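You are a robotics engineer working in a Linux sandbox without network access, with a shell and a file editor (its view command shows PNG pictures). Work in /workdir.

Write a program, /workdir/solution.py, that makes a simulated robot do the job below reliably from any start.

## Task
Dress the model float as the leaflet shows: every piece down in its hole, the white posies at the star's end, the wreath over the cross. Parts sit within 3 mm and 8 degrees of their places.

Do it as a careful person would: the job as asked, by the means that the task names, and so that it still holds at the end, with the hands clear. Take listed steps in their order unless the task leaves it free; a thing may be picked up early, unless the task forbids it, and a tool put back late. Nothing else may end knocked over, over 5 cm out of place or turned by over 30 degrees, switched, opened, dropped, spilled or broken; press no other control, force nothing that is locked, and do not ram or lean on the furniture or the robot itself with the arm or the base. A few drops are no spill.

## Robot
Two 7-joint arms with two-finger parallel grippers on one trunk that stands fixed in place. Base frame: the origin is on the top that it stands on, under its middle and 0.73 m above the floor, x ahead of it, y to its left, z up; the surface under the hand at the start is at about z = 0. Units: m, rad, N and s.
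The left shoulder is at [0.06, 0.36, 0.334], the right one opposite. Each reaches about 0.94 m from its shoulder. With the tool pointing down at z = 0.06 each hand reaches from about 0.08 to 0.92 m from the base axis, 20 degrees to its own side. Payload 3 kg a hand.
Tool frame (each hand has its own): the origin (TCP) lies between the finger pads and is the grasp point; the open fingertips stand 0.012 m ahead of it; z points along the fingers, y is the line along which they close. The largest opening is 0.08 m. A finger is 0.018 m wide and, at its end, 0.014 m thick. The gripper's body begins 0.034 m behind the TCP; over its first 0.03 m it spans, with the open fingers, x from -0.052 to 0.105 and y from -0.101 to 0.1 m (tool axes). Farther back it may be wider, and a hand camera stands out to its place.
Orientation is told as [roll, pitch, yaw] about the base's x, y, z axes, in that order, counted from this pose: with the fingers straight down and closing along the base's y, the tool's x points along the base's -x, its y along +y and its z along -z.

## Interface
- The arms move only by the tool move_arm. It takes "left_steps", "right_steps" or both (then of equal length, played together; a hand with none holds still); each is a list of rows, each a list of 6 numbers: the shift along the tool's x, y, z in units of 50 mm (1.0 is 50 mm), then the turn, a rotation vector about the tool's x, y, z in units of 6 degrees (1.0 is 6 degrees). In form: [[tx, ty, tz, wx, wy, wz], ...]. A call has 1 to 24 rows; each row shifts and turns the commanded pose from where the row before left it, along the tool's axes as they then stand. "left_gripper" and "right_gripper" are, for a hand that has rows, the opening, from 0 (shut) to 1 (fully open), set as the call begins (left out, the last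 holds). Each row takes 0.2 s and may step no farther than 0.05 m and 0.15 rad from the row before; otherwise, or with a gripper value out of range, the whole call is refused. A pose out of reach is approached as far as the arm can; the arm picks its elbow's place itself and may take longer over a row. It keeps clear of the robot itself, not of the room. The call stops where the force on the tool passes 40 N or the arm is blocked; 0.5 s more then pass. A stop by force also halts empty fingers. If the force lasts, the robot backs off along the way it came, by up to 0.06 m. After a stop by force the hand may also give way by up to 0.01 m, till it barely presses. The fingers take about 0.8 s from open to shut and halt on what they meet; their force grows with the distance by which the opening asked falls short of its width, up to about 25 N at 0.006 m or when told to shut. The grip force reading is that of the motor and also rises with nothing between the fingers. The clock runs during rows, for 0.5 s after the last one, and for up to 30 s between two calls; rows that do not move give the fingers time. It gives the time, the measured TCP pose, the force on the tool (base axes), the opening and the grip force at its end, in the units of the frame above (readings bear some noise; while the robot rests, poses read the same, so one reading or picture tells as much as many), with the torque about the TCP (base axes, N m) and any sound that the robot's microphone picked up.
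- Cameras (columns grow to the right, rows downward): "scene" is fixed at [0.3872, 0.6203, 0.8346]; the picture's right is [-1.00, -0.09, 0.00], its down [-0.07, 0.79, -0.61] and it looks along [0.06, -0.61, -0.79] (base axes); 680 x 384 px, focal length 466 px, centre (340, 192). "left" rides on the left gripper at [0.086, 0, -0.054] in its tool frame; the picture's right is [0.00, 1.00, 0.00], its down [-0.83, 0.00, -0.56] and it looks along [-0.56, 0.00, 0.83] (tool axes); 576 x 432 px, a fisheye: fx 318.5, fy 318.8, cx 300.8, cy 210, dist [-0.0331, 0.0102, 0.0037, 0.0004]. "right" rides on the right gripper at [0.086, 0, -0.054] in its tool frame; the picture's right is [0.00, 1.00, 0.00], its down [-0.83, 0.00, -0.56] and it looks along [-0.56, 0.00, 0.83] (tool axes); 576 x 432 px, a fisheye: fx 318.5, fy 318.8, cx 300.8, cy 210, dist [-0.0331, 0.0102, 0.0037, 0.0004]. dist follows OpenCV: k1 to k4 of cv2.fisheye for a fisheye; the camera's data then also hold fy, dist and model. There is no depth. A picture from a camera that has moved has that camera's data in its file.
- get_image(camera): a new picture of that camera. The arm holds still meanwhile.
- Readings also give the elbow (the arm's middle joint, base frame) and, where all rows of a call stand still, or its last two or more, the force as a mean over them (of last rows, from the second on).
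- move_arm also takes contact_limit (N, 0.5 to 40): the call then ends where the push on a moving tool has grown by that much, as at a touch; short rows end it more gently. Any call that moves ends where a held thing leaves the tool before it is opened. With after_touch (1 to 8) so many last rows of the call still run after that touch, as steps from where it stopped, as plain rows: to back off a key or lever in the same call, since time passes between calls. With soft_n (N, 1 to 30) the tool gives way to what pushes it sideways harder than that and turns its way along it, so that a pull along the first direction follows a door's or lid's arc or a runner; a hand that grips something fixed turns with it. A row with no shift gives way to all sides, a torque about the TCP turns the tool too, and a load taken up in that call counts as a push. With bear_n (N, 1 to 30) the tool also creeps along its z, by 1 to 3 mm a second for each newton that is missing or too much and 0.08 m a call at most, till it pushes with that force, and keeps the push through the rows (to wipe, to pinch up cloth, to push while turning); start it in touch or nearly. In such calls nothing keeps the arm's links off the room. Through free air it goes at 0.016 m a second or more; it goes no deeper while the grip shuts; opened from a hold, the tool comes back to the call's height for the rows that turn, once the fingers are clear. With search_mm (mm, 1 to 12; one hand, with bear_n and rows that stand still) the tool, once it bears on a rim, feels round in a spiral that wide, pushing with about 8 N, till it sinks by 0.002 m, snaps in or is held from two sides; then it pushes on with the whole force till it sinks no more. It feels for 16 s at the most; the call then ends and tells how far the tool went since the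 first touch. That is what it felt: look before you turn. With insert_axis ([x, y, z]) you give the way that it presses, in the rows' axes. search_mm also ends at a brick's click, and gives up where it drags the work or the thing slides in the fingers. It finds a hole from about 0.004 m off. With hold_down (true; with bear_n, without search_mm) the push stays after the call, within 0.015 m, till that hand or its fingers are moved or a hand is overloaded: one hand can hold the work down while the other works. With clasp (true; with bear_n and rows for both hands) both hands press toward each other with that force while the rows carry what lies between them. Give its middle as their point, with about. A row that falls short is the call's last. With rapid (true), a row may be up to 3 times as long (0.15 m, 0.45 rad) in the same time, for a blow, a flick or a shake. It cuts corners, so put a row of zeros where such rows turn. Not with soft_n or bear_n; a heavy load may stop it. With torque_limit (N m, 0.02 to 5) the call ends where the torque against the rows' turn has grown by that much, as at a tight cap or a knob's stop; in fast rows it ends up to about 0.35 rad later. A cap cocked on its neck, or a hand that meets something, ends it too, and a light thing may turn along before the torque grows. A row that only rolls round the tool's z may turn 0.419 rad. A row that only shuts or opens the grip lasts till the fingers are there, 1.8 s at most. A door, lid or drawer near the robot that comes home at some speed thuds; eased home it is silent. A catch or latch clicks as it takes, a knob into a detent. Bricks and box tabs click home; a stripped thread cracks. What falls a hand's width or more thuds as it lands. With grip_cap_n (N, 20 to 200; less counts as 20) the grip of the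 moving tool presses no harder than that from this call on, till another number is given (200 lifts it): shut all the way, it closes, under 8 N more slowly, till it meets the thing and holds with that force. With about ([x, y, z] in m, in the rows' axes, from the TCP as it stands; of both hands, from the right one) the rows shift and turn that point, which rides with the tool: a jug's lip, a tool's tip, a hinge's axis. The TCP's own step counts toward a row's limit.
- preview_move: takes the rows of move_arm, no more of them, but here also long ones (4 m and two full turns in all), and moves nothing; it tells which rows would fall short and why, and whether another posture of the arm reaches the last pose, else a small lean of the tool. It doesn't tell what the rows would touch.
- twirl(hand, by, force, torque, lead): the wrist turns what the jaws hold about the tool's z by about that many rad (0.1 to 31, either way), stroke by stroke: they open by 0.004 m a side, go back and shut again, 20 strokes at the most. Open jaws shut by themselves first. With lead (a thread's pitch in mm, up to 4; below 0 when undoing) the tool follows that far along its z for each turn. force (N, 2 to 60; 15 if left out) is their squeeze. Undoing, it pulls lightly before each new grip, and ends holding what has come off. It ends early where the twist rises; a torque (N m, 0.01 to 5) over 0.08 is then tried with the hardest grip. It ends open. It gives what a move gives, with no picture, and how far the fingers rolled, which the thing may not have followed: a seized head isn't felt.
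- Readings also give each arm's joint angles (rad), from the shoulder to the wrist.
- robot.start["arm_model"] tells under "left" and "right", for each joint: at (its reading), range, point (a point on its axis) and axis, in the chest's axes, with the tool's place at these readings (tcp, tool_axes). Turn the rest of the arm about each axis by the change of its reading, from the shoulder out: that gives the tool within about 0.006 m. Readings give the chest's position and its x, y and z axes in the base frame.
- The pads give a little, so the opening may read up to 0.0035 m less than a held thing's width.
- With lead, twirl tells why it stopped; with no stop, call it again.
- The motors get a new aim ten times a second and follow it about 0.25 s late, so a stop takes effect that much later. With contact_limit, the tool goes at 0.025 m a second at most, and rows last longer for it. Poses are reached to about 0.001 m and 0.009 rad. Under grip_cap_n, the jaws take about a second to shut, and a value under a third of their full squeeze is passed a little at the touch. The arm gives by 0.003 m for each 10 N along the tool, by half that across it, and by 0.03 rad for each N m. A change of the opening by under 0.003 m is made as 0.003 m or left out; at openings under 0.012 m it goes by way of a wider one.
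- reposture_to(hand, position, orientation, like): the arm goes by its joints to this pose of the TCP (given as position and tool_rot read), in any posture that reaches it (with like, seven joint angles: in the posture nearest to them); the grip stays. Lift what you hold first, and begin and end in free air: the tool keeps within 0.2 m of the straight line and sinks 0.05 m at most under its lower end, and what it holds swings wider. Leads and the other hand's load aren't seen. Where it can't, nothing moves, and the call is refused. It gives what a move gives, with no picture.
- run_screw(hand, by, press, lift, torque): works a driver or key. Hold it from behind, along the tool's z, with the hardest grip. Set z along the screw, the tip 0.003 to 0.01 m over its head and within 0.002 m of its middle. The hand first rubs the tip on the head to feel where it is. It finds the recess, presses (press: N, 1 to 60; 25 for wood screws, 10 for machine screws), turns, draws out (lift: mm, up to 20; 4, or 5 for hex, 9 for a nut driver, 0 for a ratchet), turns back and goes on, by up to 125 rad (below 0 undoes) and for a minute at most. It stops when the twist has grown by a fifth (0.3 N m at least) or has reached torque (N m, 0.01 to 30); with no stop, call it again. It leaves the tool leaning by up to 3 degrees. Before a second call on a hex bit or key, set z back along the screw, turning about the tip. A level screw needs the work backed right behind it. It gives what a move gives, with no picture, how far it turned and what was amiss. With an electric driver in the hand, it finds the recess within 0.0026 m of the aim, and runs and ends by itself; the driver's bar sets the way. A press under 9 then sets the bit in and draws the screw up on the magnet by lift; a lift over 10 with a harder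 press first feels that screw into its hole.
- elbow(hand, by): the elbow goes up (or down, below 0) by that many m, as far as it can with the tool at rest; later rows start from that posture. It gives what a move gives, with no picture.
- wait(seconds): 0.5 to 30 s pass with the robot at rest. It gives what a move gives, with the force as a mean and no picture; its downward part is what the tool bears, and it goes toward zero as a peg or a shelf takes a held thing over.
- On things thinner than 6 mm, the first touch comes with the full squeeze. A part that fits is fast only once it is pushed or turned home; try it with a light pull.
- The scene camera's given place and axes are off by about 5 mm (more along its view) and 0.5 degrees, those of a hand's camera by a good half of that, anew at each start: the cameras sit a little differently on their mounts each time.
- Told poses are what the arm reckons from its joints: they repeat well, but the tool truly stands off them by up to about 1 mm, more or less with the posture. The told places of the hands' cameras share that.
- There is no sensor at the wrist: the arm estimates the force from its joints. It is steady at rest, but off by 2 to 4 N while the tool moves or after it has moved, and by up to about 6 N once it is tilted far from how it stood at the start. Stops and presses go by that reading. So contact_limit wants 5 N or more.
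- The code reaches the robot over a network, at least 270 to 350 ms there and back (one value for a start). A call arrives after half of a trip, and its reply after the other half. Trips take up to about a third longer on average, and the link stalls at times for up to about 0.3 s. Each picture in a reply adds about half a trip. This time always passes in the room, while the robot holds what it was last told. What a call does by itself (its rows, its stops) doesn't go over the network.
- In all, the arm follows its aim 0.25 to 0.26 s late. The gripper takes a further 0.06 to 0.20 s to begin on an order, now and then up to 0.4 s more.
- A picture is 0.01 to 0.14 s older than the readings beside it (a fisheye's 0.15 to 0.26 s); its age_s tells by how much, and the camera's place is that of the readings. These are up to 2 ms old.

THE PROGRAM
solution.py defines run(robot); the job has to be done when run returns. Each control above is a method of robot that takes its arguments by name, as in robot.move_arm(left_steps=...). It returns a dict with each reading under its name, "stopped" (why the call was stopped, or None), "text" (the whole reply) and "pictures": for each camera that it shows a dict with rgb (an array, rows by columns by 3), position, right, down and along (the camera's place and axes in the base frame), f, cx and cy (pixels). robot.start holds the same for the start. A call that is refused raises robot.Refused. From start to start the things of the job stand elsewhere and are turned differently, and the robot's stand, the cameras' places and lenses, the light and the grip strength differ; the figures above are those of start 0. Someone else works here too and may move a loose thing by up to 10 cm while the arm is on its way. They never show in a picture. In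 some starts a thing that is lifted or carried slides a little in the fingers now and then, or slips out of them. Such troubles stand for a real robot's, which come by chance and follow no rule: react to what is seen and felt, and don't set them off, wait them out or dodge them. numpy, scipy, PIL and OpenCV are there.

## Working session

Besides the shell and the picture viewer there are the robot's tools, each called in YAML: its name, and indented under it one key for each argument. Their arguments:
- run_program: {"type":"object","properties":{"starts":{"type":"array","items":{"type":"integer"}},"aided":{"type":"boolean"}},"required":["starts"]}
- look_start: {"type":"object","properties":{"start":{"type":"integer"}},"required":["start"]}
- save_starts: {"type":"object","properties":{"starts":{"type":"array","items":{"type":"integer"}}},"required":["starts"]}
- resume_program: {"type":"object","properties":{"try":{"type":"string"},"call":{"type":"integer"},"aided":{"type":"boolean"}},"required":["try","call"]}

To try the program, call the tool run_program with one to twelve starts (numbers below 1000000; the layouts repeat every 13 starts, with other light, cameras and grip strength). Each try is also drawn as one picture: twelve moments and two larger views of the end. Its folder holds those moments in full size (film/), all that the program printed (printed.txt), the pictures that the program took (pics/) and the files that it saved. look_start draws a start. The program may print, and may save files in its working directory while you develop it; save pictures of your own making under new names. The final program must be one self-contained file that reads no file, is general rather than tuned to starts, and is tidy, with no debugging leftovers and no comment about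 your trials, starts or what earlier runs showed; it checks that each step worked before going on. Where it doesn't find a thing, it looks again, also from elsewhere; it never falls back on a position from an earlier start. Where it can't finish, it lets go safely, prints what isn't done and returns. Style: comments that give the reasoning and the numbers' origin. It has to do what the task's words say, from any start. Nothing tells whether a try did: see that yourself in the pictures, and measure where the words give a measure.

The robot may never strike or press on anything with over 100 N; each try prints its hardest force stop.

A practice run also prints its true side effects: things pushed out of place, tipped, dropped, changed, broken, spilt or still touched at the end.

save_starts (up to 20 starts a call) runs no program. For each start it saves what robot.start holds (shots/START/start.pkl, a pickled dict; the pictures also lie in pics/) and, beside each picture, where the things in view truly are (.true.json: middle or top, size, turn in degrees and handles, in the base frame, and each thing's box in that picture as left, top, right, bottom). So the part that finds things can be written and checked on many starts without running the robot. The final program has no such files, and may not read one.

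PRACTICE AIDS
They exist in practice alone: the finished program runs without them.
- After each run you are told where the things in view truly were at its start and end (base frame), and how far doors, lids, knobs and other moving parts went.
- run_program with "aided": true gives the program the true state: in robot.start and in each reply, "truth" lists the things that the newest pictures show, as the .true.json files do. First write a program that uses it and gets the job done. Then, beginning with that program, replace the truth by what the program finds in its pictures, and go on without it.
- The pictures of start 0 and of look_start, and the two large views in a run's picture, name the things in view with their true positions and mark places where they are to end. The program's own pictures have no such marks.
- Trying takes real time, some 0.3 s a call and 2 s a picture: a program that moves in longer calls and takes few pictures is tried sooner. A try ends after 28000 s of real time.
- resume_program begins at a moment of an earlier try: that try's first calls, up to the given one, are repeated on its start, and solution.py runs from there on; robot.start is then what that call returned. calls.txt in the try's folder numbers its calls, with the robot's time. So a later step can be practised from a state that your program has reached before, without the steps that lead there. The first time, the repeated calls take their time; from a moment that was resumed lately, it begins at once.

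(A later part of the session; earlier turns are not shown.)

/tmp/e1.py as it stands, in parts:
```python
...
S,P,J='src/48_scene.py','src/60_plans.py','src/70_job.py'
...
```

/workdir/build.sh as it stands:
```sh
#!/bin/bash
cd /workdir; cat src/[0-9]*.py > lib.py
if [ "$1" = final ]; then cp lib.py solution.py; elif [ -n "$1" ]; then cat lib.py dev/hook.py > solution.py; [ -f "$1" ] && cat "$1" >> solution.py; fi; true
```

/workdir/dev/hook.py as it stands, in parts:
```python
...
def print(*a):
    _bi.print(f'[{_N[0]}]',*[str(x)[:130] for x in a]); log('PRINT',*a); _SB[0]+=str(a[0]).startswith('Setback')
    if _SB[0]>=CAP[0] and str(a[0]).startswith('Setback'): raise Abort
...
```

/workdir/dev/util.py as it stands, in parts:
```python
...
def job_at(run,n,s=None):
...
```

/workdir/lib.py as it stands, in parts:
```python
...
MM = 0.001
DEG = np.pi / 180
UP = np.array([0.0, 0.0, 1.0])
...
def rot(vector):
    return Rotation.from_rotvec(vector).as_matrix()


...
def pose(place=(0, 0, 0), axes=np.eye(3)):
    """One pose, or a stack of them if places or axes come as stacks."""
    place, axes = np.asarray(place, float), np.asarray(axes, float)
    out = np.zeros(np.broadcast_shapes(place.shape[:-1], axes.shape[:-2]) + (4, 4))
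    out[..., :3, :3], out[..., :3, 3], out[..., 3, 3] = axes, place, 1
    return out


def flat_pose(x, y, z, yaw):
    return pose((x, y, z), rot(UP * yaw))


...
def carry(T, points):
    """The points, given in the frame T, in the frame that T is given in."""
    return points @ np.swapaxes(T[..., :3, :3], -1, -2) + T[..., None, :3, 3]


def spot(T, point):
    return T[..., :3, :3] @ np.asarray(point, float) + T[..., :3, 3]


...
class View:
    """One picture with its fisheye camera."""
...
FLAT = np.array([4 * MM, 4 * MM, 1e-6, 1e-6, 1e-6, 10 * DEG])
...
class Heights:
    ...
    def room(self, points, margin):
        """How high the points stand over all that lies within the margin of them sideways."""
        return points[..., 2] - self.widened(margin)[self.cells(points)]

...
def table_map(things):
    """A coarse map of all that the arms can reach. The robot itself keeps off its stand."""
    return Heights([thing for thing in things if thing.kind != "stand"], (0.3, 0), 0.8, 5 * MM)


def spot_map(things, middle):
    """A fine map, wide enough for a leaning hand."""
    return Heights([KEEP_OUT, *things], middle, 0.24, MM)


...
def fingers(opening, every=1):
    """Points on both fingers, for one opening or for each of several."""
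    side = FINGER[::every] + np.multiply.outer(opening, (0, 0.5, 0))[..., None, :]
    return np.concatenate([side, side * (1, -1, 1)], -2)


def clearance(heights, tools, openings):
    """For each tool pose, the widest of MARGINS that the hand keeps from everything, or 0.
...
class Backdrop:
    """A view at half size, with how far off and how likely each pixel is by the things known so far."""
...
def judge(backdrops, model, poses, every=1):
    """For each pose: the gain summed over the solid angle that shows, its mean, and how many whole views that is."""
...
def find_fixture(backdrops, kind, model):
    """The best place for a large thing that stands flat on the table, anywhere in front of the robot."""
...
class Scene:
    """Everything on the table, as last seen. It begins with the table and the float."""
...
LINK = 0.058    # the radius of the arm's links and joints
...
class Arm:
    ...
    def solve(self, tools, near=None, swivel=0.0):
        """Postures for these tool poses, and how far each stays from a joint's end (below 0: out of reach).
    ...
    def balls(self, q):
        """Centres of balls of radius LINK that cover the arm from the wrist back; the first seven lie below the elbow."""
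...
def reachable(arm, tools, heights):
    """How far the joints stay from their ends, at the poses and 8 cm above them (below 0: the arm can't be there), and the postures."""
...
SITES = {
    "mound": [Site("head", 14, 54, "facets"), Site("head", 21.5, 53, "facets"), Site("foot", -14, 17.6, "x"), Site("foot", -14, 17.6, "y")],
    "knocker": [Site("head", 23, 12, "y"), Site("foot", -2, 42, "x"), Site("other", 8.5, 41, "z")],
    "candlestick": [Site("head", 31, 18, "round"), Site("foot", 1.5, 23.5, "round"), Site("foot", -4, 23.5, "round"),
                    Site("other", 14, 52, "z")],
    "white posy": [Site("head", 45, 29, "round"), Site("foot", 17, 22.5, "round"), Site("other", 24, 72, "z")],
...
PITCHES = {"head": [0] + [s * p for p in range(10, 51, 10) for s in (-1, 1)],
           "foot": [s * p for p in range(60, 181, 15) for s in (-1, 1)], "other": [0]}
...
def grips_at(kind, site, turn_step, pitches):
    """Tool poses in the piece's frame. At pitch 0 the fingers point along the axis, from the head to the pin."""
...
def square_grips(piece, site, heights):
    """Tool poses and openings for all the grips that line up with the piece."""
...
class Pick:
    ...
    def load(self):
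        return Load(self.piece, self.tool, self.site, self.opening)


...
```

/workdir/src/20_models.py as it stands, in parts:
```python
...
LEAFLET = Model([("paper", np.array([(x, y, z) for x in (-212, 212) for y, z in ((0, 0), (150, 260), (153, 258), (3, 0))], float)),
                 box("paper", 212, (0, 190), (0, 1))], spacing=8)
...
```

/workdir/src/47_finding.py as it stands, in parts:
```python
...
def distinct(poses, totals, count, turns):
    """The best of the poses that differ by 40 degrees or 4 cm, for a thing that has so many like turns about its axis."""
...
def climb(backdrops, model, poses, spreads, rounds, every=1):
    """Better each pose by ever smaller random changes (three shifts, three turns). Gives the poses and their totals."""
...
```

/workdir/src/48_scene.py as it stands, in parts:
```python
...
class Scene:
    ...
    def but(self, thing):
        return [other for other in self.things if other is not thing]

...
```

View /workdir/pics/a.png

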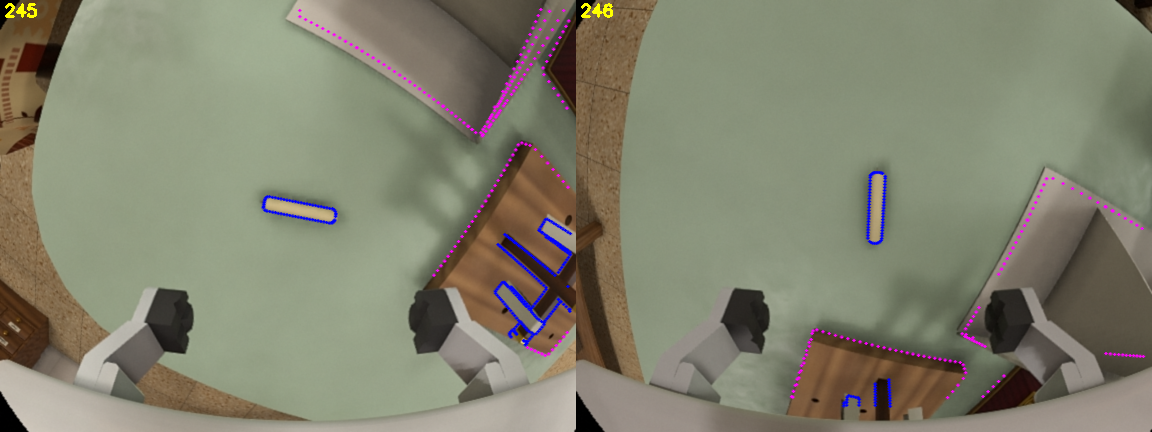

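```bash
cd /workdir; export OMP_NUM_THREADS=1 OPENBLAS_NUM_THREADS=1; cat > dev/z2.py <<'EOF'
from dev.util import *
for n in (246,249,275):
    J,v=job_at('025_start99',n); S=J.scene
    p=[p for p in S.loose if p.kind=='taper'][0]; print(p.T, p.centre*1e3, p.slack is FLAT)
    w=spot_map(S.but(p),p.centre)
    for site in SITES['taper']:
        for g in (square_grips,askew_grips):
            t,o=g(p,site,w); print(site.role,g.__name__,len(t),np.unique(clearance(w,t,o)) if len(t) else '')
        roll=np.arctan2(p.T[2,1],p.T[2,0]); tools=p.T@flat_pose(0,0,0,roll)@grips_at(p.kind,site,7.5,PITCHES[site.role]); tools=tools[tools[:,2,2]<-.5]
        print('  short',np.sort(1.6*MM-w.room(carry(tools,fingers(site.opening,3)),0).min(1,initial=1))[:4]*1e3)
EOF
python -m dev.z2; sed -n 20,90p src/48_scene.py
```

```text
[[-0.17 -0.87  0.46  0.44]
 [ 0.09  0.45  0.89 -0.46]
 [-0.98  0.2  -0.    0.01]
 [ 0.    0.    0.    1.  ]] [ 447.37 -442.6     5.94] True
head square_grips 0 
head askew_grips 40 [0.   0.01]
  short [10.27 10.27 10.64 10.64]
foot square_grips 2 [0.01]
foot askew_grips 40 [0.   0.01]
  short [7.66 7.66 9.45 9.45]
[[ 0.17  0.87 -0.47  0.46]
 [-0.09 -0.46 -0.88 -0.43]
 [-0.98  0.2   0.    0.01]
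 [ 0.    0.    0.    1.  ]] [ 447.72 -441.98    5.94] True
head square_grips 0 
head askew_grips 40 [0.   0.01]
  short [ 9.45  9.45 10.26 10.26]
foot square_grips 2 [0.01]
foot askew_grips 40 [0.   0.01]
  short [7.66 7.66 9.58 9.58]
[[ 0.49 -0.73 -0.47  0.46]
 [-0.26  0.39 -0.88 -0.43]
 [ 0.83  0.56  0.    0.01]
 [ 0.    0.    0.    1.  ]] [ 447.77 -442.17    5.94] True
head square_grips 0 
head askew_grips 40 [0.   0.01]
  short [ 9.45  9.45 10.27 10.27]
foot square_grips 2 [0.01]
foot askew_grips 40 [0.   0.01]
  short [7.66 7.66 9.58 9.58]
def leaflet_order():
    mound = Place(1, "mound", (0, 0), TIER)
    sticks = [Place(2, "candlestick", xy, TIER) for xy in STICK_HOLES]
    cross = Place(6, "cross", (0, 0), TIER + 21, on=mound)  # its foot goes 22 mm into the mound
    return [mound, Place(1, "knocker", SLOT, DECK), *sticks,
            *(Place(3, "white posy" if y < 0 else "pink posy", (x, y), DECK) for x, y in POSY_HOLES),
            *(Place(4, "lantern", xy, DECK) for xy in LANTERN_HOLES),
            *(Place(5, "taper", xy, TIER + 41, on=stick) for xy, stick in zip(STICK_HOLES, sticks)),
            cross, Place(7, "wreath", (0, 0), TIER + 21 + 92, on=cross)]  # it rests on the crossbar


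PLACES = leaflet_order()
# How far a thing may be from where it was seen before: about the error of a view from far off.
SETTLED = np.array([2 * MM, 2 * MM, 1e-6, 1e-6, 1e-6, 1 * DEG])
# How loosely a piece stands in its hole, which is 1.6 mm wider than its pin.
PLAY = np.array([MM, MM, 1e-6, 1 * DEG, 1 * DEG, 3 * DEG])


def overlap(piece, thing):
    """How deep a piece, but for its pin, reaches into another thing."""
    body = piece.model.skin[piece.model.skin[:, 2] > 0]
    return -thing.model.distance(carry(inv(thing.T) @ piece.T, body)).min()


def lying_flat(piece, level):
    """The piece as it could rest on that level, in the poses within 15 degrees of its own."""
    model, count, guesses = piece.model, TURNS[piece.kind] or 72, []
    for rest in model.rests[1:]:
        ups = rest[2, :3] @ rot(np.outer(np.arange(count) * 2 * np.pi / count, UP)) @ piece.T[:3, :3].T
        up = ups[ups[:, 2].argmax()]
        if up[2] > np.cos(15 * DEG):
            T = pose(piece.centre, swing(up, UP) @ piece.T[:3, :3]) @ pose(-model.centre)
            guesses.append(Thing(piece.kind, model, raised(T, level - carry(T, model.corners)[:, 2].min())))
    return guesses


def sits_at(kind, T, goal, within, lean=6 * DEG):
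    """Whether a piece at T is within so many metres of the goal, and turned like it; the task allows 8 degrees."""
    miss = inv(turned_like(goal, T, TURNS[kind])) @ T
    return np.linalg.norm(miss[:3, 3]) < within and np.linalg.norm(turn_of(miss[:3, :3])) < lean


class Scene:
    """Everything on the table, as last seen. It begins with the table and the float."""

    def __init__(self, views, arms):
        self.arms, self.stand = arms, Thing("stand", STAND, np.eye(4))
        self.boards, self.leaflet, self.loose, self.seated = [], None, [], {}
        self.table = Table([Backdrop(view) for view in views])
        self.float = find_fixture([Backdrop(view, self.table, [self.stand]) for view in views[::2]], "float", FLOAT)
        if self.float is None:
            raise Trouble("the float isn't to be seen")

    @property
    def fixtures(self):
        return [thing for thing in (self.stand, self.float, self.leaflet, *self.boards) if thing]

    @property
    def things(self):
        return [*self.fixtures, *self.seated.values(), *self.loose]

    def but(self, thing):
        return [other for other in self.things if other is not thing]

    def around(self, thing, reach=0.12):
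        """The other things that could hide a part of this one."""
        return [other for other in self.but(thing)
                if np.linalg.norm(other.centre - thing.centre) < other.model.radius + thing.model.radius + reach]

    def heights(self):
        return table_map(self.things)
```

```bash
cd /workdir; export OMP_NUM_THREADS=1 OPENBLAS_NUM_THREADS=1; sed -n 102,278p src/48_scene.py; grep -n "def find_fixture" -A42 src/47_finding.py; awk '/\[92[1-9]\]/{f=1} f' runs/025_start99/log.txt | grep "look\|fit " | cut -c1-120 | head -24
```

```text
    def goal(self, place):
        return self.float.T @ place.T

    def piece_at(self, place):
        return Thing(place.kind, MODELS[place.kind], self.goal(place))

    def seat(self, place):
        """Note a place as filled. What carries it must be there, too."""
        self.seated[place] = self.piece_at(place)
        if place.on:
            self.seat(place.on)

    def holder_of(self, piece):
        """The float or the board that a piece stands in or on, else None."""
        return next((thing for thing in (self.float, *self.boards) if piece.T[2, 2] > 0.99
                     and thing.model.distance(spot(inv(thing.T) @ piece.T, (0, 0, -5 * MM))) < 0), None)

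    def could_hold_piece(self, points):
        free = (self.table.inside_by(points) > 5 * MM) & (points[:, 2] > 0) & (points[:, 2] < TALLEST)
        for thing in self.fixtures:
            free &= thing.model.distance(carry(inv(thing.T), points)) > (0 if thing.kind in ("float", "board") else 0.012)
        return free

    def level(self, xy):
        """The height of the face under a place."""
        return max([0.0] + [thing.model.tops(thing.T, xy[None, :2])[0] for thing in (self.float, *self.boards)])

    def fit(self, thing, views, **options):
        fit = Fit(thing.model, thing.T, views, thing.slack, others=self.around(thing), **options)
        thing.T, thing.support = fit.T, fit.support
        return fit

    def shows(self, kind, T, view):
        """Whether the view shows such a piece standing at T, by its outline and its colours."""
        piece = Thing(kind, MODELS[kind], T, PLAY)
        return (self.fit(piece, [view], spreads=(3, 2, 1.5)).support > 0.33
                and judge([Backdrop(view, self.table, self.things)], piece.model, piece.T[None])[1][0] > 0)

    def confirm(self, views):
        """Measure the float and the boards anew, as far as they show; what is stuck in them goes along."""
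        for thing in (self.float, *self.boards):
            fit = Fit(thing.model, thing.T, views, SETTLED, others=self.around(thing), spreads=(5, 2.5, 1.2))
            if fit.count < 80:
                continue
            if fit.weakest < 0.3 or np.linalg.norm((fit.T - thing.T)[:3, 3]) > 8 * MM:
                raise Trouble(f"the {thing.kind} isn't where it was")
            for piece in self.loose:
                if self.holder_of(piece) is thing:
                    piece.T = fit.T @ inv(thing.T) @ piece.T
            thing.T = fit.T
        for place, piece in self.seated.items():
            piece.T = self.goal(place)

    def take_stock(self, views, earlier):
        """Find all the rest. From an earlier scene come the float's heading and the places that were filled."""
        backdrops = [Backdrop(view, self.table, self.fixtures) for view in views]
        ends = [self.float.T, self.float.T @ flat_pose(0, 0, 0, np.pi)]
        if earlier:
            self.float.T = max(ends, key=lambda T: T[:3, 0] @ earlier.float.T[:3, 0])
        else:  # only the star's end has a slot; the other one is bare deck
            slot = np.array([(x, SLOT[1] + y, DECK) for x in (-6, -3, 0, 3, 6) for y in (-1.5, 1.5)]) * MM
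            self.float.T = min(ends, key=lambda T: sum(b.likelihood_at(carry(T, slot), "deck") for b in backdrops))
        for _ in range(2):
            if board := find_fixture(backdrops, "board", BOARD):
                self.fit(board, views, spreads=(8, 6, 4, 2, 1))
                self.boards.append(board)
                for backdrop in backdrops:
                    backdrop.paint(board)
        self.leaflet = find_fixture(backdrops, "leaflet", LEAFLET)
        backdrops = [b.with_things([self.leaflet] if self.leaflet else []) for b in backdrops]
        self.keep_seated(earlier.seated if earlier else [], backdrops)
        backdrops = [b.with_things(self.seated.values()) for b in backdrops]
        self.find_pieces(backdrops, earlier.loose if earlier else [])
        return backdrops

    def keep_seated(self, places, backdrops):
        """Take these places as filled, but for those where the pictures clearly show no such piece."""
        pieces = {place: self.piece_at(place) for place in places}
        bare = [b.with_things(pieces.values()) for b in backdrops]
        for hidden, backdrop in zip(bare, backdrops):
            hidden.known = backdrop.known
        for place, piece in pieces.items():
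            _, mean, views = np.ravel(judge(bare, piece.model, piece.T[None]))
            if mean > 0.5 or views < 1:
                self.seat(place)

    def possible(self, guess):
        """Whether a piece can lie so: over the table, resting on something, and not sunk in anything."""
        lowest, around = carry(guess.T, guess.model.corners)[:, 2].min(), self.around(guess, 0)
        deepest = max([overlap(guess, other) for other in around], default=-1)
        return (self.could_hold_piece(guess.centre[None])[0] and lowest > -6 * MM
                and (lowest < 6 * MM or deepest > -6 * MM) and deepest < 5 * MM)

    def rate(self, guess, backdrops):
        """How well a guess at a piece matches in colour and outline once it is fitted."""
        self.fit(guess, [b.view for b in backdrops])
        total, mean, views = np.ravel(judge(backdrops, guess.model, guess.T[None]))
        # With three more freedoms a leaning pose always matches a little better.
        return (mean > 1 and views > 1.2 and self.possible(guess)) * total * guess.support * (1 if guess.slack is FLAT else 0.85)

    def find_pieces(self, backdrops, hunches):
        """Add the missing pieces that the views show: first those in holes, then those anywhere, the hunches among them."""
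        guesses = [self.piece_at(place) for place in PLACES if place not in self.seated]
        for board, hole in itertools.product(self.boards, BOARD_HOLES):
            guesses += [Thing(kind, model, board.T @ pose(np.array([*hole, BOARD_TOP]) * MM)) for kind, model in MODELS.items()]
        self.accept([(guess, facing(backdrops, guess.centre, 5)) for guess in guesses], backdrops, 1.5, 0.5)
        for least in (1.7, 1.0):
            guesses = [(copy.copy(hunch), facing(backdrops, hunch.centre, 5)) for hunch in hunches]
            for material, kinds in TELLTALES.items():
                kinds = [kind for kind in kinds if self.missing(kind) > 0]
                for seed in unexplained(backdrops, material, self.could_hold_piece) if kinds else []:
                    seeing = facing(backdrops, seed, 5)
                    guesses += [(guess, seeing) for kind in kinds
                                for guess in guesses_around(seeing, kind, material, seed, self.level(seed)) if self.possible(guess)]
            self.accept(guesses, backdrops, least, 0.33)
        for piece, place in itertools.product(list(self.loose), PLACES):
            if piece.kind == place.kind and sits_at(place.kind, piece.T, self.goal(place), 4 * MM):
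                self.loose.remove(piece)
                self.seat(place)

    def hiding_places(self, backdrops):
        """Where a missing piece is likeliest: where its colours show unexplained, then where the table showed least."""
        places = [seed for material, kinds in TELLTALES.items() if any(self.missing(kind) > 0 for kind in kinds)
                  for seed in unexplained(backdrops, material, self.could_hold_piece)]
        cells = np.mgrid[0:0.95:0.02, -0.7:0.7:0.02, 0:1].reshape(3, -1).T
        cells[:, 2] = 0.012 - table_map(self.fixtures).room(cells, 0)
        cells = cells[self.could_hold_piece(cells) & (cells[:, 2] < 0.15) & (self.table.inside_by(cells) > 0.03)]
        seen = sum(b.gain_at(cells, 0, 0)[1] for b in backdrops) + RANDOM.uniform(0, 2, len(cells))
        # Pieces that fall come to rest near the float and the boards as a rule.
        seen += 10 * table_map([self.float, *self.boards]).apart(cells, 0.01)
        places = places[:3] + list(cells[np.argsort(seen)])
        kept = []
        while places and len(kept) < 6:
            kept.append(places[0])
            places = [place for place in places if np.linalg.norm(place - kept[-1]) > 0.12]
        return kept

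    def accept(self, guesses, backdrops, least_gain, least_support):
        """Take the clearest guess against its rivals, let it explain its pixels away, and go on with the next."""
        while guesses := self.ranked(guesses, least_gain):
            leader, seeing = guesses[0]
            rivals = [guess for guess, _ in guesses if np.linalg.norm(guess.centre - leader.centre) < 0.025]
            guesses = [pair for pair in guesses if pair[0] not in rivals]
            best, best_rate = None, 0
            for count, guess in enumerate(rivals[:30]):
                # A true pose has over 0.6 of its outline on edges as a rule; a false one that has the right colours, 0.4.
                if count >= 4 and best and best.support > 0.6:
                    break
                rate = self.rate(guess, seeing)
                if rate > best_rate and guess.support > least_support:
                    best, best_rate = guess, rate
            for guess in lying_flat(best, self.level(best.centre)) if best and best.slack is FREE else []:
                rate = self.rate(guess, seeing)
                if rate > best_rate and guess.support > least_support:
                    best, best_rate = guess, rate
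            if best:
                if best.kind == "wreath" and best.T[2, 2] < 0:  # both its faces are alike
                    best.T = best.T @ pose(2 * best.model.centre, rot((np.pi, 0, 0)))
                self.loose.append(best)
                for backdrop in backdrops:
                    backdrop.paint(best)

    def ranked(self, guesses, least):
        """The guesses that are still open and explain enough, the best first and each only once."""
        scored, kept = [], []
        for guess, seeing in guesses:
            if self.missing(guess.kind) > 0 and all(np.linalg.norm(guess.centre - p.centre) > 0.012 for p in self.loose):
                total, mean, _ = np.ravel(judge(seeing, guess.model, guess.T[None]))
                if mean > least:
                    scored.append((total / len(seeing) * (1 if guess.slack is FLAT else 0.8), guess, seeing))
        for _, guess, seeing in sorted(scored, key=lambda entry: -entry[0]):
            if not any(guess.kind == other.kind and guess.slack is other.slack and guess.T[:3, 2] @ other.T[:3, 2] > 0.97
                       and np.linalg.norm(guess.centre - other.centre) < 3 * MM
                       and not (TURNS[guess.kind] and abs(guess.T[:3, 0] @ other.T[:3, 0]) < 0.97) for other, _ in kept):
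                kept.append((guess, seeing))
        return kept
154:def find_fixture(backdrops, kind, model):
155-    """The best place for a large thing that stands flat on the table, anywhere in front of the robot."""
156-    x, y, yaw = np.mgrid[0.1:0.85:0.05, -0.5:0.51:0.05, 0:360:24].reshape(3, -1)
157-    poses = pose(np.stack([x, y, 0 * x], 1), rot(np.outer(yaw * DEG, UP)))
158-    totals = np.concatenate([judge(backdrops, model, part, every=10)[0] for part in np.array_split(poses, 4)])
159-    for count, spread, every in ((16, 0.025, 8), (5, 0.025, 5), (2, 0.012, 2), (1, 0.005, 1)):
160-        poses, totals = climb(backdrops, model, distinct(poses, totals, count, 1), spread * np.array([1, 1, 0, 0, 0, 7]), 5, every)
161-    T = poses[totals.argmax()]
162-    return Thing(kind, model, T) if judge(backdrops, model, T[None])[1][0] > 1 else None
163-
164-
165-# The materials that give pieces away.
166-TELLTALES = {"red": ["mound"], "pink": ["pink posy"], "wax": ["taper"], "silver": ["lantern"], "amber": ["lantern"],
167-             "white": ["white posy", "cross"], "gold": ["candlestick", "knocker"], "yellow": ["wreath"]}
168-
169-
170-def unexplained(backdrops, material, allowed):
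171-    """Places where the views agree on a material that the known things don't account for."""
172-    index, cell, points = MATERIAL[material], 6 * MM, [np.zeros((0, 3))]
173-    for b in backdrops:
174-        odd = (LIKELIHOOD[index, b.tint] - b.known > 2.5).astype(np.uint8).reshape(216, 288)
175-        odd = np.flatnonzero(cv2.erode(odd, np.ones((2, 2))).ravel() * (b.depth > 0.1) * (b.rays[:, 2] < -0.3))
176-        odd = odd[::1 + len(odd) // 400]
177-        back = np.arange(0.004, 0.13, cell) / -b.rays[odd, 2:]
178-        points.append((b.view.eye + b.rays[odd, None] * (b.depth[odd, None] - back)[..., None]).reshape(-1, 3))
179-    cells = np.round(np.vstack(points) / cell)
180-    points = cells[np.unique(cells @ (1e8, 1e4, 1), return_index=True)[1]] * cell
181-    points = points[allowed(points)]
182-    gain, views = np.sum([b.gain_at(points, index, 0) for b in backdrops], axis=0)
183-    merit, seeds = gain / (views + 1), []
184-    while merit.max(initial=0) > 1.1 and len(seeds) < 8:
185-        seeds.append(points[merit.argmax()])
186-        merit[np.linalg.norm(points - seeds[-1], axis=1) < 0.025] = 0
187-    return seeds
188-
189-
190-def guesses_around(backdrops, kind, material, seed, level):
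191-    """Good poses of a piece that have this material at the seed: at rest on the level under it, and of any turn."""
192-    model, n = MODELS[kind], 400
193-    skin = model.skin[model.skin_materials == MATERIAL[material]]
194-    anchors = pose(skin[RANDOM.integers(len(skin), size=n)])
195-    rests = model.rests[RANDOM.integers(0 if level > 0 else 1, len(model.rests), n)]
196-    rests = pose(UP * level, rot(np.outer(RANDOM.uniform(-np.pi, np.pi, n), UP))) @ rests
    [921] look right v255
      fit confirm float n11 s0.84 w0.92 d[-0.3  2.4  0. ] r[-0.   0.  -0.4] 
      fit confirm board n118 s0.72 w0.65 d[-0.1 -0.1  0. ] r[0.  0.  0.3] 
    [927] look left v256
    [929] look left v257
    [931] look left v258
    [933] look left v259
    [935] look left v260
    [938] look left v261
    [941] look right v262
    [944] look right v263
    [946] look right v264
    [948] look right v265
    [954] look right v266
    [960] look right v267
      fit survey float n3255 s0.58 w0.55 d[ 0.5 -0.4  0. ] r[ 0.  0. -0.] 
      fit take_stock board n711 s0.74 w0.72 d[ 1.  -0.6 -0. ] r[-0.   0.  -0.1] 
      fit take_stock board n709 s0.66 w0.59 d[ 1.2 -1.7  0. ] r[ 0.   0.  -1.2] 
    [962] look right v268
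    [964] look right v269
    [966] look right v270
      fit confirm board n106 s0.72 w0.69 d[-0.4  1.4  0. ] r[0.  0.  0.3] 
    [972] look right v271
    [974] look right v272
```

```bash
cd /workdir; export OMP_NUM_THREADS=1 OPENBLAS_NUM_THREADS=1; cat > dev/z3.py <<'EOF'
from dev.util import *
for d in sorted(glob.glob('runs/019_*')+glob.glob('runs/02[0125]_*')):
    out=[];last=0
    for f in sorted(glob.glob(d+'/v*.pkl'))[12::3]:
        th=load(f)['things']; L=[T for k,T,_ in th if k=='leaflet']
        cur=(*(spot(L[0],LEAFLET.centre)[:2]*1e3).round().astype(int).tolist(),round(yaw(L[0]))) if L else None
        if cur!=last: out.append((f[-7:-4],cur)); last=cur
    print(d[5:],out)
EOF
python -m dev.z3; grep -n "LEAFLET" -B1 -A7 src/20_models.py | head -50
```

```text
019_start52 [('013', (232, -245, 138))]
019_start53 [('013', (241, -258, 137))]
019_start54 [('013', (189, -232, 135))]
019_start55 [('013', (240, -242, 136)), ('097', (242, -239, 136))]
019_start56 [('013', (224, -240, 127)), ('175', (224, -241, 127)), ('214', (256, -219, 93))]
019_start57 [('013', (185, -228, 134)), ('220', (186, -233, 135))]
020_start58 [('013', (256, -245, 137))]
020_start59 [('013', (255, -255, 139))]
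020_start60 [('013', (213, -192, 134))]
020_start61 [('013', (220, -250, 140)), ('097', (219, -249, 140)), ('136', (217, -249, 140)), ('163', (219, -250, 141)), ('193', (218, -250, 139)), ('208', (221, -250, 140)), ('340', (220, -249, 140))]
020_start62 [('013', (234, -259, 133)), ('061', (230, -256, 134))]
020_start63 [('013', (192, -202, 137)), ('049', (193, -203, 136))]
020_start64 [('013', (220, -230, 147)), ('070', (219, -229, 146))]
021_start67 [('013', (189, -231, 134)), ('211', (191, -232, 135))]
021_start70 [('013', (186, -228, 135)), ('079', (189, -231, 135)), ('133', (190, -232, 135)), ('193', (186, -231, 136)), ('229', (189, -233, 135))]
021_start71 [('013', (252, -242, 139)), ('055', (253, -245, 139))]
021_start73 [('013', (213, -192, 135))]
021_start74 [('013', (218, -250, 140)), ('172', (221, -250, 140)), ('250', (220, -252, 141))]
021_start75 [('013', (232, -259, 133)), ('061', (236, -259, 132))]
021_start77 [('013', (220, -230, 146)), ('160', (221, -230, 146))]
022_start80 [('013', (181, -225, 135)), ('187', (184, -225, 135)), ('223', (189, -221, 138)), ('259', (189, -231, 134))]
022_start83 [('013', (188, -231, 134)), ('124', (188, -232, 135)), ('202', (197, -220, 142))]
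022_start84 [('013', (250, -242, 138))]
022_start86 [('013', (214, -191, 135))]
022_start87 [('013', (220, -251, 141)), ('055', (220, -249, 140)), ('127', (217, -249, 140))]
022_start88 [('013', (233, -258, 132))]
022_start90 [('013', (219, -229, 147)), ('067', (220, -230, 147)), ('223', (218, -228, 146)), ('244', (220, -230, 146)), ('265', (219, -229, 146)), ('286', (218, -229, 147)), ('310', (222, -218, 145)), ('340', (220, -230, 147))]
025_start100 [('013', (221, -251, 141))]
025_start101 [('013', (232, -258, 134)), ('178', (235, -256, 133))]
025_start103 [('013', (219, -231, 147)), ('151', (221, -230, 147)), ('202', (219, -229, 147)), ('220', (220, -230, 147))]
025_start93 [('013', (191, -231, 134)), ('061', (194, -221, 139))]
025_start96 [('013', (195, -222, 132)), ('052', (185, -224, 136)), ('082', (188, -233, 134))]
025_start97 [('013', (250, -241, 139))]
025_start99 [('013', (213, -193, 134)), ('088', (209, -185, 135)), ('268', (198, -112, 167)), ('322', (201, -198, 130))]
176-# The leaflet, an A3 card, leans back by 30 degrees over its folded foot; its frame lies in the middle of the fold.
177:LEAFLET = Model([("paper", np.array([(x, y, z) for x in (-212, 212) for y, z in ((0, 0), (150, 260), (153, 258), (3, 0))], float)),
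178-                 box("paper", 212, (0, 190), (0, 1))], spacing=8)
179-# The robot's own fixed parts in the base frame: the trunk's post with its foot and plate, and the arms' feet.
180-STAND_SOLIDS = [lathe("robot", [(0, 50), (60, 50)], (10, 3)), box("robot", (-65, 65), 35, (60, 130)),
181-                lathe("robot", [(130, 26), (900, 26)])] + [solid for y in (-360, 360) for solid in (
182-                    box("robot", (-60, 80), (y - 92, y + 92), (0, 25)), box("robot", (-90, 60), (y - 70, y + 70), (25, 110)),
183-                    lathe("robot", [(0, 73), (30, 73), (140, 58)], (60, y)), lathe("robot", [(140, 58), (390, 58)], (60, y)))]
184-STAND = Model(STAND_SOLIDS, spacing=None)
```

```bash
cd /workdir; export OMP_NUM_THREADS=1 OPENBLAS_NUM_THREADS=1; grep -n "^def climb" -A32 src/47_finding.py; cat dev/y11.py | head -30; grep -n "^> survey" -A40 runs/019_start56/log.txt | grep "survey$\|look" | awk '{printf "%s ", $NF}'
```

```text
120:def climb(backdrops, model, poses, spreads, rounds, every=1):
121-    """Better each pose by ever smaller random changes (three shifts, three turns). Gives the poses and their totals."""
122-    for shrink in 0.72 ** np.arange(rounds):
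123-        change = RANDOM.normal(size=(20, len(poses), 6)) * spreads * shrink
124-        change[0] = 0
125-        centres = spot(poses, model.centre)
126-        tries = pose(centres + change[..., :3], rot(change[..., 3:].reshape(-1, 3)).reshape(20, -1, 3, 3)) @ shifted(poses, -centres)
127-        totals = judge(backdrops, model, tries.reshape(-1, 4, 4), every)[0].reshape(20, -1)
128-        poses = tries[totals.argmax(0), np.arange(len(poses))]
129-    return poses, totals.max(0)
130-
131-
132-def facing(backdrops, point, count):
133-    """The views that show a point largest."""
134-    seeing = [b for b in backdrops if b.view.inside(b.view.project(point), -20)]
135-    return sorted(seeing, key=lambda b: np.linalg.norm(b.view.eye - point))[:count]
136-
137-
138-class Table:
139-    """The table top's outline: the convex hull of the largest patch that has its colour in the views."""
140-
141-    def __init__(self, backdrops):
142-        cells = np.moveaxis(np.mgrid[-0.3:1.1:0.01, -0.9:0.9:0.01, 0:1], 0, -1)[:, :, 0]
143-        gain = sum(b.gain_at(cells.reshape(-1, 3), MATERIAL["table"], MM)[0] for b in backdrops)
144-        green = cv2.morphologyEx((gain.reshape(cells.shape[:2]) > 1).astype(np.uint8), cv2.MORPH_OPEN, np.ones((2, 2)))
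145-        green[(np.abs(cells[..., 0] - 0.04) < 0.09) & (np.abs(cells[..., 1]) < 0.43)] = 1  # the robot stands on it, however bright it shows
146-        _, patches, sizes, _ = cv2.connectedComponentsWithStats(cv2.dilate(green, np.ones((9, 9))))
147-        largest = (patches == 1 + sizes[1:, cv2.CC_STAT_AREA].argmax()) & (green > 0)
148-        self.sides = ConvexHull(cells[largest][:, :2]).equations
149-
150-    def inside_by(self, points):
151-        return -(points[..., :2] @ self.sides[:, :2].T + self.sides[:, 2]).max(-1)
152-
# first surveys of recent runs, offline; compares with the scene that the run settled on
from dev.util import *
import sys,re
def redo(run):
    L=open(f'runs/{run}/log.txt').read(); n_end=int(re.findall(r'look \w+ v(\d+)',L[:L.index('> take')])[-1])+1
    n_sweep=len(re.findall(r'look \w+ v(\d+)',L[:L.index('> tune')]))
    ref=rv(run,n_end); want=[t for t in things_of(ref) if t.kind in MODELS]
    cal={}
    for n in range(n_sweep+1,n_end+1): v=rv(run,n); cal[v.side]=(v.p['mount'],v.p['white'])
    V=[]
    for n in range(1,n_sweep+1):
        v=rv(run,n); p=v.p; V.append(View(p,cal[v.side][0],cal[v.side][1],v.tool,v.opening,v.robot_parts))
    r=Rb(); r.start=load('shots/0/start.pkl'); J=Job(r); S=Scene(V,J.arms); S.fit(S.float,V,spreads=(6,4,2,1)); S.take_stock(V,None)
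    ok=lambda a,b:a.kind==b.kind and np.linalg.norm(a.centre-b.centre)<.006 and (a.T[:3,2]@b.T[:3,2]>.9)
    d=lambda p:'%s%s tilt%.0f'%(p.kind,(p.centre*1e3).round(),angle(p.T[:3,2],UP)/DEG)
    print(run,'wrong',[d(p)+' s%.2f'%p.support for p in S.loose if not any(ok(p,t) for t in want)],'missed',[d(t) for t in want if not any(ok(p,t) for p in S.loose)],flush=True)
for run in sys.argv[1:]: redo(run)
survey v001 v002 v003 v004 v005 v006 v007 v008 v009 v010 v011 v012 v013 survey v161 v162 v163 v164 v165 v166 v167 v168 v169 v170 v171 v172 v173 survey v200 v201 v202 v203 v204 v205 v206 v207 v208 v209 v210 v211 
```

```bash
cd /workdir; export OMP_NUM_THREADS=1 OPENBLAS_NUM_THREADS=1; cat > dev/z4.py <<'EOF'
from dev.util import *
def d(T): return (spot(T,LEAFLET.centre)[:2]*1e3).round(),round(yaw(T))
for run,ns in (('025_start99',range(256,268)),('019_start56',range(200,212)),('025_start96',range(38,50)),('022_start83',None)):
    if ns is None: continue
    V=[rv(run,n) for n in ns]; J,_=job_at(run,ns[0]); old=J.scene
    S=Scene(V,J.arms); S.boards=old.boards
    B=[Backdrop(v,S.table,S.fixtures) for v in V]
    new=job_at(run,ns[-1]+3)[0].scene.leaflet
    print(run,'old',d(old.leaflet.T),np.ravel(judge(B,LEAFLET,old.leaflet.T[None])),'new',d(new.T),np.ravel(judge(B,LEAFLET,new.T[None])))
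    for k in range(4):
        t0=time.process_time(); L=find_fixture(B,'leaflet',LEAFLET); print('   ',d(L.T),np.ravel(judge(B,LEAFLET,L.T[None])),round(time.process_time()-t0,1))
EOF
python -m dev.z4
```

```text
025_start99 old (array([ 209., -185.]), 135) [7.35 2.63 4.51] new (array([ 198., -112.]), 167) [6.68 2.29 4.34]
    (array([ 236., -180.]), 125) [6.89 2.37 4.48] 0.7
    (array([ 224., -176.]), 141) [7.22 2.45 4.52] 0.7
    (array([ 242., -173.]), 122) [6.92 2.31 4.52] 0.7
    (array([ 249., -173.]), 118) [6.73 2.24 4.61] 0.7
019_start56 old (array([ 224., -241.]), 127) [5.27 2.72 3.45] new (array([ 256., -219.]), 93) [4.66 1.89 4.01]
    (array([ 224., -239.]), 127) [5.28 2.7  3.47] 0.8
    (array([ 224., -239.]), 127) [5.29 2.71 3.46] 0.8
    (array([ 223., -238.]), 127) [5.29 2.68 3.49] 0.8
    (array([ 261., -222.]), 94) [4.73 1.91 4.01] 0.8
025_start96 old (array([ 195., -222.]), 132) [4.29 2.4  3.16] new (array([ 185., -224.]), 136) [4.51 2.57 3.18]
    (array([ 189., -231.]), 135) [4.51 2.59 3.17] 0.7
    (array([ 189., -232.]), 136) [4.51 2.58 3.18] 0.7
    (array([ 185., -225.]), 135) [4.51 2.56 3.18] 0.8
    (array([ 185., -224.]), 136) [4.52 2.57 3.19] 0.7
```

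```bash
cd /workdir; export OMP_NUM_THREADS=1 OPENBLAS_NUM_THREADS=1; grep -n "^def distinct" -A12 src/47_finding.py; cat > dev/z4.py <<'EOF'
from dev.util import *
def d(T): return '%d,%d,%d'%(*(spot(T,LEAFLET.centre)[:2]*1e3).round(),round(yaw(T)))
def ff(backdrops,model,stages):
    x, y, yaw = np.mgrid[0.1:0.85:0.05, -0.5:0.51:0.05, 0:360:24].reshape(3, -1)
    poses = pose(np.stack([x, y, 0 * x], 1), rot(np.outer(yaw * DEG, UP)))
    totals = np.concatenate([judge(backdrops, model, part, every=10)[0] for part in np.array_split(poses, 4)])
    for count, spread, every in stages:
        poses, totals = climb(backdrops, model, distinct(poses, totals, count, 1), spread * np.array([1, 1, 0, 0, 0, 7]), 5, every)
    return poses[totals.argmax()],totals.max()
A=((16, 0.025, 8), (5, 0.025, 5), (2, 0.012, 2), (1, 0.005, 1))
Bs=((40,.025,8),(20,.025,5),(10,.025,3),(6,.015,2),(4,.012,2),(3,.008,1),(2,.005,1))
for run,ns in (('025_start99',range(256,268)),('019_start56',range(200,212)),('025_start96',range(1,13)),('025_start96',range(38,50)),('025_start99',range(1,13))):
    V=[rv(run,n) for n in ns]; J,v=job_at(run,max(ns[0],24)); old=J.scene
    if ns[0]==1:
        cal={w.side:(w.p['mount'],w.p['white']) for w in [rv(run,n) for n in range(13,24)]}
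        V=[View(w.p,*cal[w.side],w.tool,w.opening,w.robot_parts) for w in V]
    S=Scene(V,J.arms); S.boards=old.boards
    B=[Backdrop(v,S.table,S.fixtures) for v in V]
    for st in (A,Bs):
        t0=time.process_time(); r=[ff(B,LEAFLET,st) for k in range(5)]; print(run,ns[0],[d(T)+' %.2f'%t for T,t in r],round((time.process_time()-t0)/5,1))
EOF
python -m dev.z4
```

```text
108:def distinct(poses, totals, count, turns):
109-    """The best of the poses that differ by 40 degrees or 4 cm, for a thing that has so many like turns about its axis."""
110-    chosen, totals = [], totals.copy()
111-    while len(chosen) < count and np.isfinite(totals).any():
112-        chosen.append(poses[totals.argmax()])
113-        change = inv(chosen[-1]) @ poses
114-        spin = np.angle(np.exp(1j * turns * np.arctan2(change[:, 1, 0], change[:, 0, 0]))) / max(turns, 1)
115-        totals[(change[:, 2, 2] > np.cos(40 * DEG)) & (np.abs(spin) < 40 * DEG)
116-               & (np.linalg.norm(change[:, :3, 3], axis=1) < 0.04)] = -np.inf
117-    return np.array(chosen)
118-
119-
120-def climb(backdrops, model, poses, spreads, rounds, every=1):
025_start99 256 ['236,-180,125 6.89', '224,-176,141 7.22', '242,-173,122 6.92', '249,-173,118 6.73', '192,-111,168 6.69'] 0.7
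025_start99 256 ['217,-195,134 7.42', '213,-189,136 7.40', '212,-190,135 7.41', '215,-195,134 7.44', '213,-190,136 7.41'] 1.7
019_start56 200 ['222,-238,127 5.27', '222,-237,127 5.29', '224,-233,122 5.18', '221,-233,127 5.26', '219,-231,127 5.25'] 0.7
019_start56 200 ['223,-238,127 5.30', '223,-237,127 5.30', '224,-233,122 5.18', '224,-239,127 5.29', '223,-238,127 5.29'] 1.7
025_start96 1 ['189,-232,134 4.39', '187,-231,135 4.39', '188,-232,135 4.39', '189,-232,135 4.40', '181,-223,135 4.35'] 0.7
025_start96 1 ['189,-232,135 4.39', '189,-231,135 4.40', '190,-232,135 4.41', '189,-233,135 4.40', '189,-232,135 4.40'] 1.4
025_start96 38 ['189,-229,135 4.47', '189,-231,136 4.49', '185,-225,136 4.48', '189,-232,136 4.49', '188,-229,135 4.47'] 0.7
025_start96 38 ['189,-233,136 4.48', '189,-231,136 4.49', '185,-225,136 4.49', '189,-231,136 4.49', '188,-230,134 4.47'] 1.4
025_start99 1 ['232,-182,141 6.10', '214,-192,135 6.30', '209,-187,135 6.25', '225,-175,142 6.08', '233,-180,142 6.08'] 0.7
025_start99 1 ['217,-199,132 6.30', '214,-192,135 6.30', '210,-185,135 6.26', '214,-192,135 6.30', '208,-185,135 6.25'] 1.5
```

```bash
cd /workdir; export OMP_NUM_THREADS=1 OPENBLAS_NUM_THREADS=1; python - <<'EOF'
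from dev.sub import *
sub('src/47_finding.py','''    for count, spread, every in ((16, 0.025, 8), (5, 0.025, 5), (2, 0.012, 2), (1, 0.005, 1)):
''','''    # A long thing matches fairly well in many poses that are shifted and turned at once, so several are followed to the end.
    for count, spread, every in ((40, 0.025, 8), (20, 0.025, 5), (10, 0.025, 3), (6, 0.015, 2), (4, 0.012, 2), (3, 0.008, 1), (2, 0.005, 1)):
''')
EOF
./build.sh; grep -n "taper" runs/025_start99/log.txt | grep -v "fit \|load\|searched\|scene" | cut -c1-150 | head -12; cat > dev/z2.py <<'EOF'
from dev.util import *
J,v=job_at('025_start99',246); S=J.scene; a=J.arms[1]
p=[p for p in S.loose if p.kind=='taper'][0]; w=spot_map(S.but(p),p.centre); wide=table_map(S.but(p))
t,o=square_grips(p,SITES['taper'][1],w)
print(reachable(a,t,wide))
for sw in (0,-.7,.7):
    q,sp=a.solve(t,None,sw); print(sw,q,sp,(wide.room(a.balls(q)[:,:7],LINK+.01)*1e3).round())
print(a.balls(q)[0,:7]*1e3)
EOF
python -m dev.z2
```

```text
320:  chose <taper [ 533. -165.   36.] right head34 m9.0 tilt30 op19 sk0 ptilt0> 0.5s
321:> take <taper [ 533. -165.   36.] right head34 m9.0 tilt30 op19 sk0 ptilt0> 
335:  chose <taper [ 533. -164.   36.] right head34 m9.0 tilt30 op19 sk0 ptilt0> 0.4s
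382:  chose <taper [ 581. -115.   36.] right head34 m9.0 tilt40 op19 sk0 ptilt0> 0.6s
383:> take <taper [ 581. -115.   36.] right head34 m9.0 tilt40 op19 sk0 ptilt0> 
393:  chose <taper [ 582. -116.   36.] right head34 m9.0 tilt40 op19 sk0 ptilt0> 0.6s
1373:  chose <taper [262. 107.  36.] right head34 m9.0 tilt0 op19 sk0 ptilt0> 2.3s
1374:> take <taper [262. 107.  36.] right head34 m9.0 tilt0 op19 sk0 ptilt0> 
1385:  chose <taper [261. 110.  36.] right head34 m9.0 tilt0 op19 sk0 ptilt0> 1.1s
1399:> seat right taper@[-34. -72.] 
1432:  chose <taper [308. 157.  36.] right head34 m9.0 tilt0 op19 sk0 ptilt0> 1.5s
1433:> take <taper [308. 157.  36.] right head34 m9.0 tilt0 op19 sk0 ptilt0> 
(array([-1., -1.]), array([[-0.24,  0.38, -0.  ,  2.69,  0.02,  0.08, -1.36],
       [-0.24,  0.38, -0.  ,  2.69,  0.02,  0.08,  1.78]]))
0 [[-0.24  0.38 -0.    2.69  0.02  0.08 -1.36]
 [-0.24  0.38 -0.    2.69  0.02  0.08  1.78]] [0.35 0.3 ] [[234. 220. -38.  41. 121. 191. 261.]
 [234. 220. -38.  41. 121. 191. 261.]]
-0.7 [[-0.07  0.38 -0.09  2.68  0.38  0.09 -1.63]
 [-0.07  0.38 -0.09  2.68  0.38  0.09  1.51]] [0.36 0.36] [[234. -38. -11.  50. 121. 191. 260.]
 [234. -38. -11.  50. 121. 191. 260.]]
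0.7 [[-0.39  0.38  0.07  2.68 -0.32  0.09 -1.1 ]
 [-0.39  0.38  0.07  2.68 -0.32  0.09  2.04]] [0.36 0.04] [[234. 221. -38.  41. 121. 450. 519.]
 [234. 221. -38.  41. 121. 450. 519.]]
[[ 440.17 -456.61  233.6 ]
 [ 352.22 -455.72  220.64]
 [ 352.85 -383.72  220.64]
 [ 345.95 -393.66  300.35]
 [ 338.86 -425.59  380.06]
 [ 332.63 -455.54  449.8 ]
 [ 326.67 -455.48  519.55]]
```

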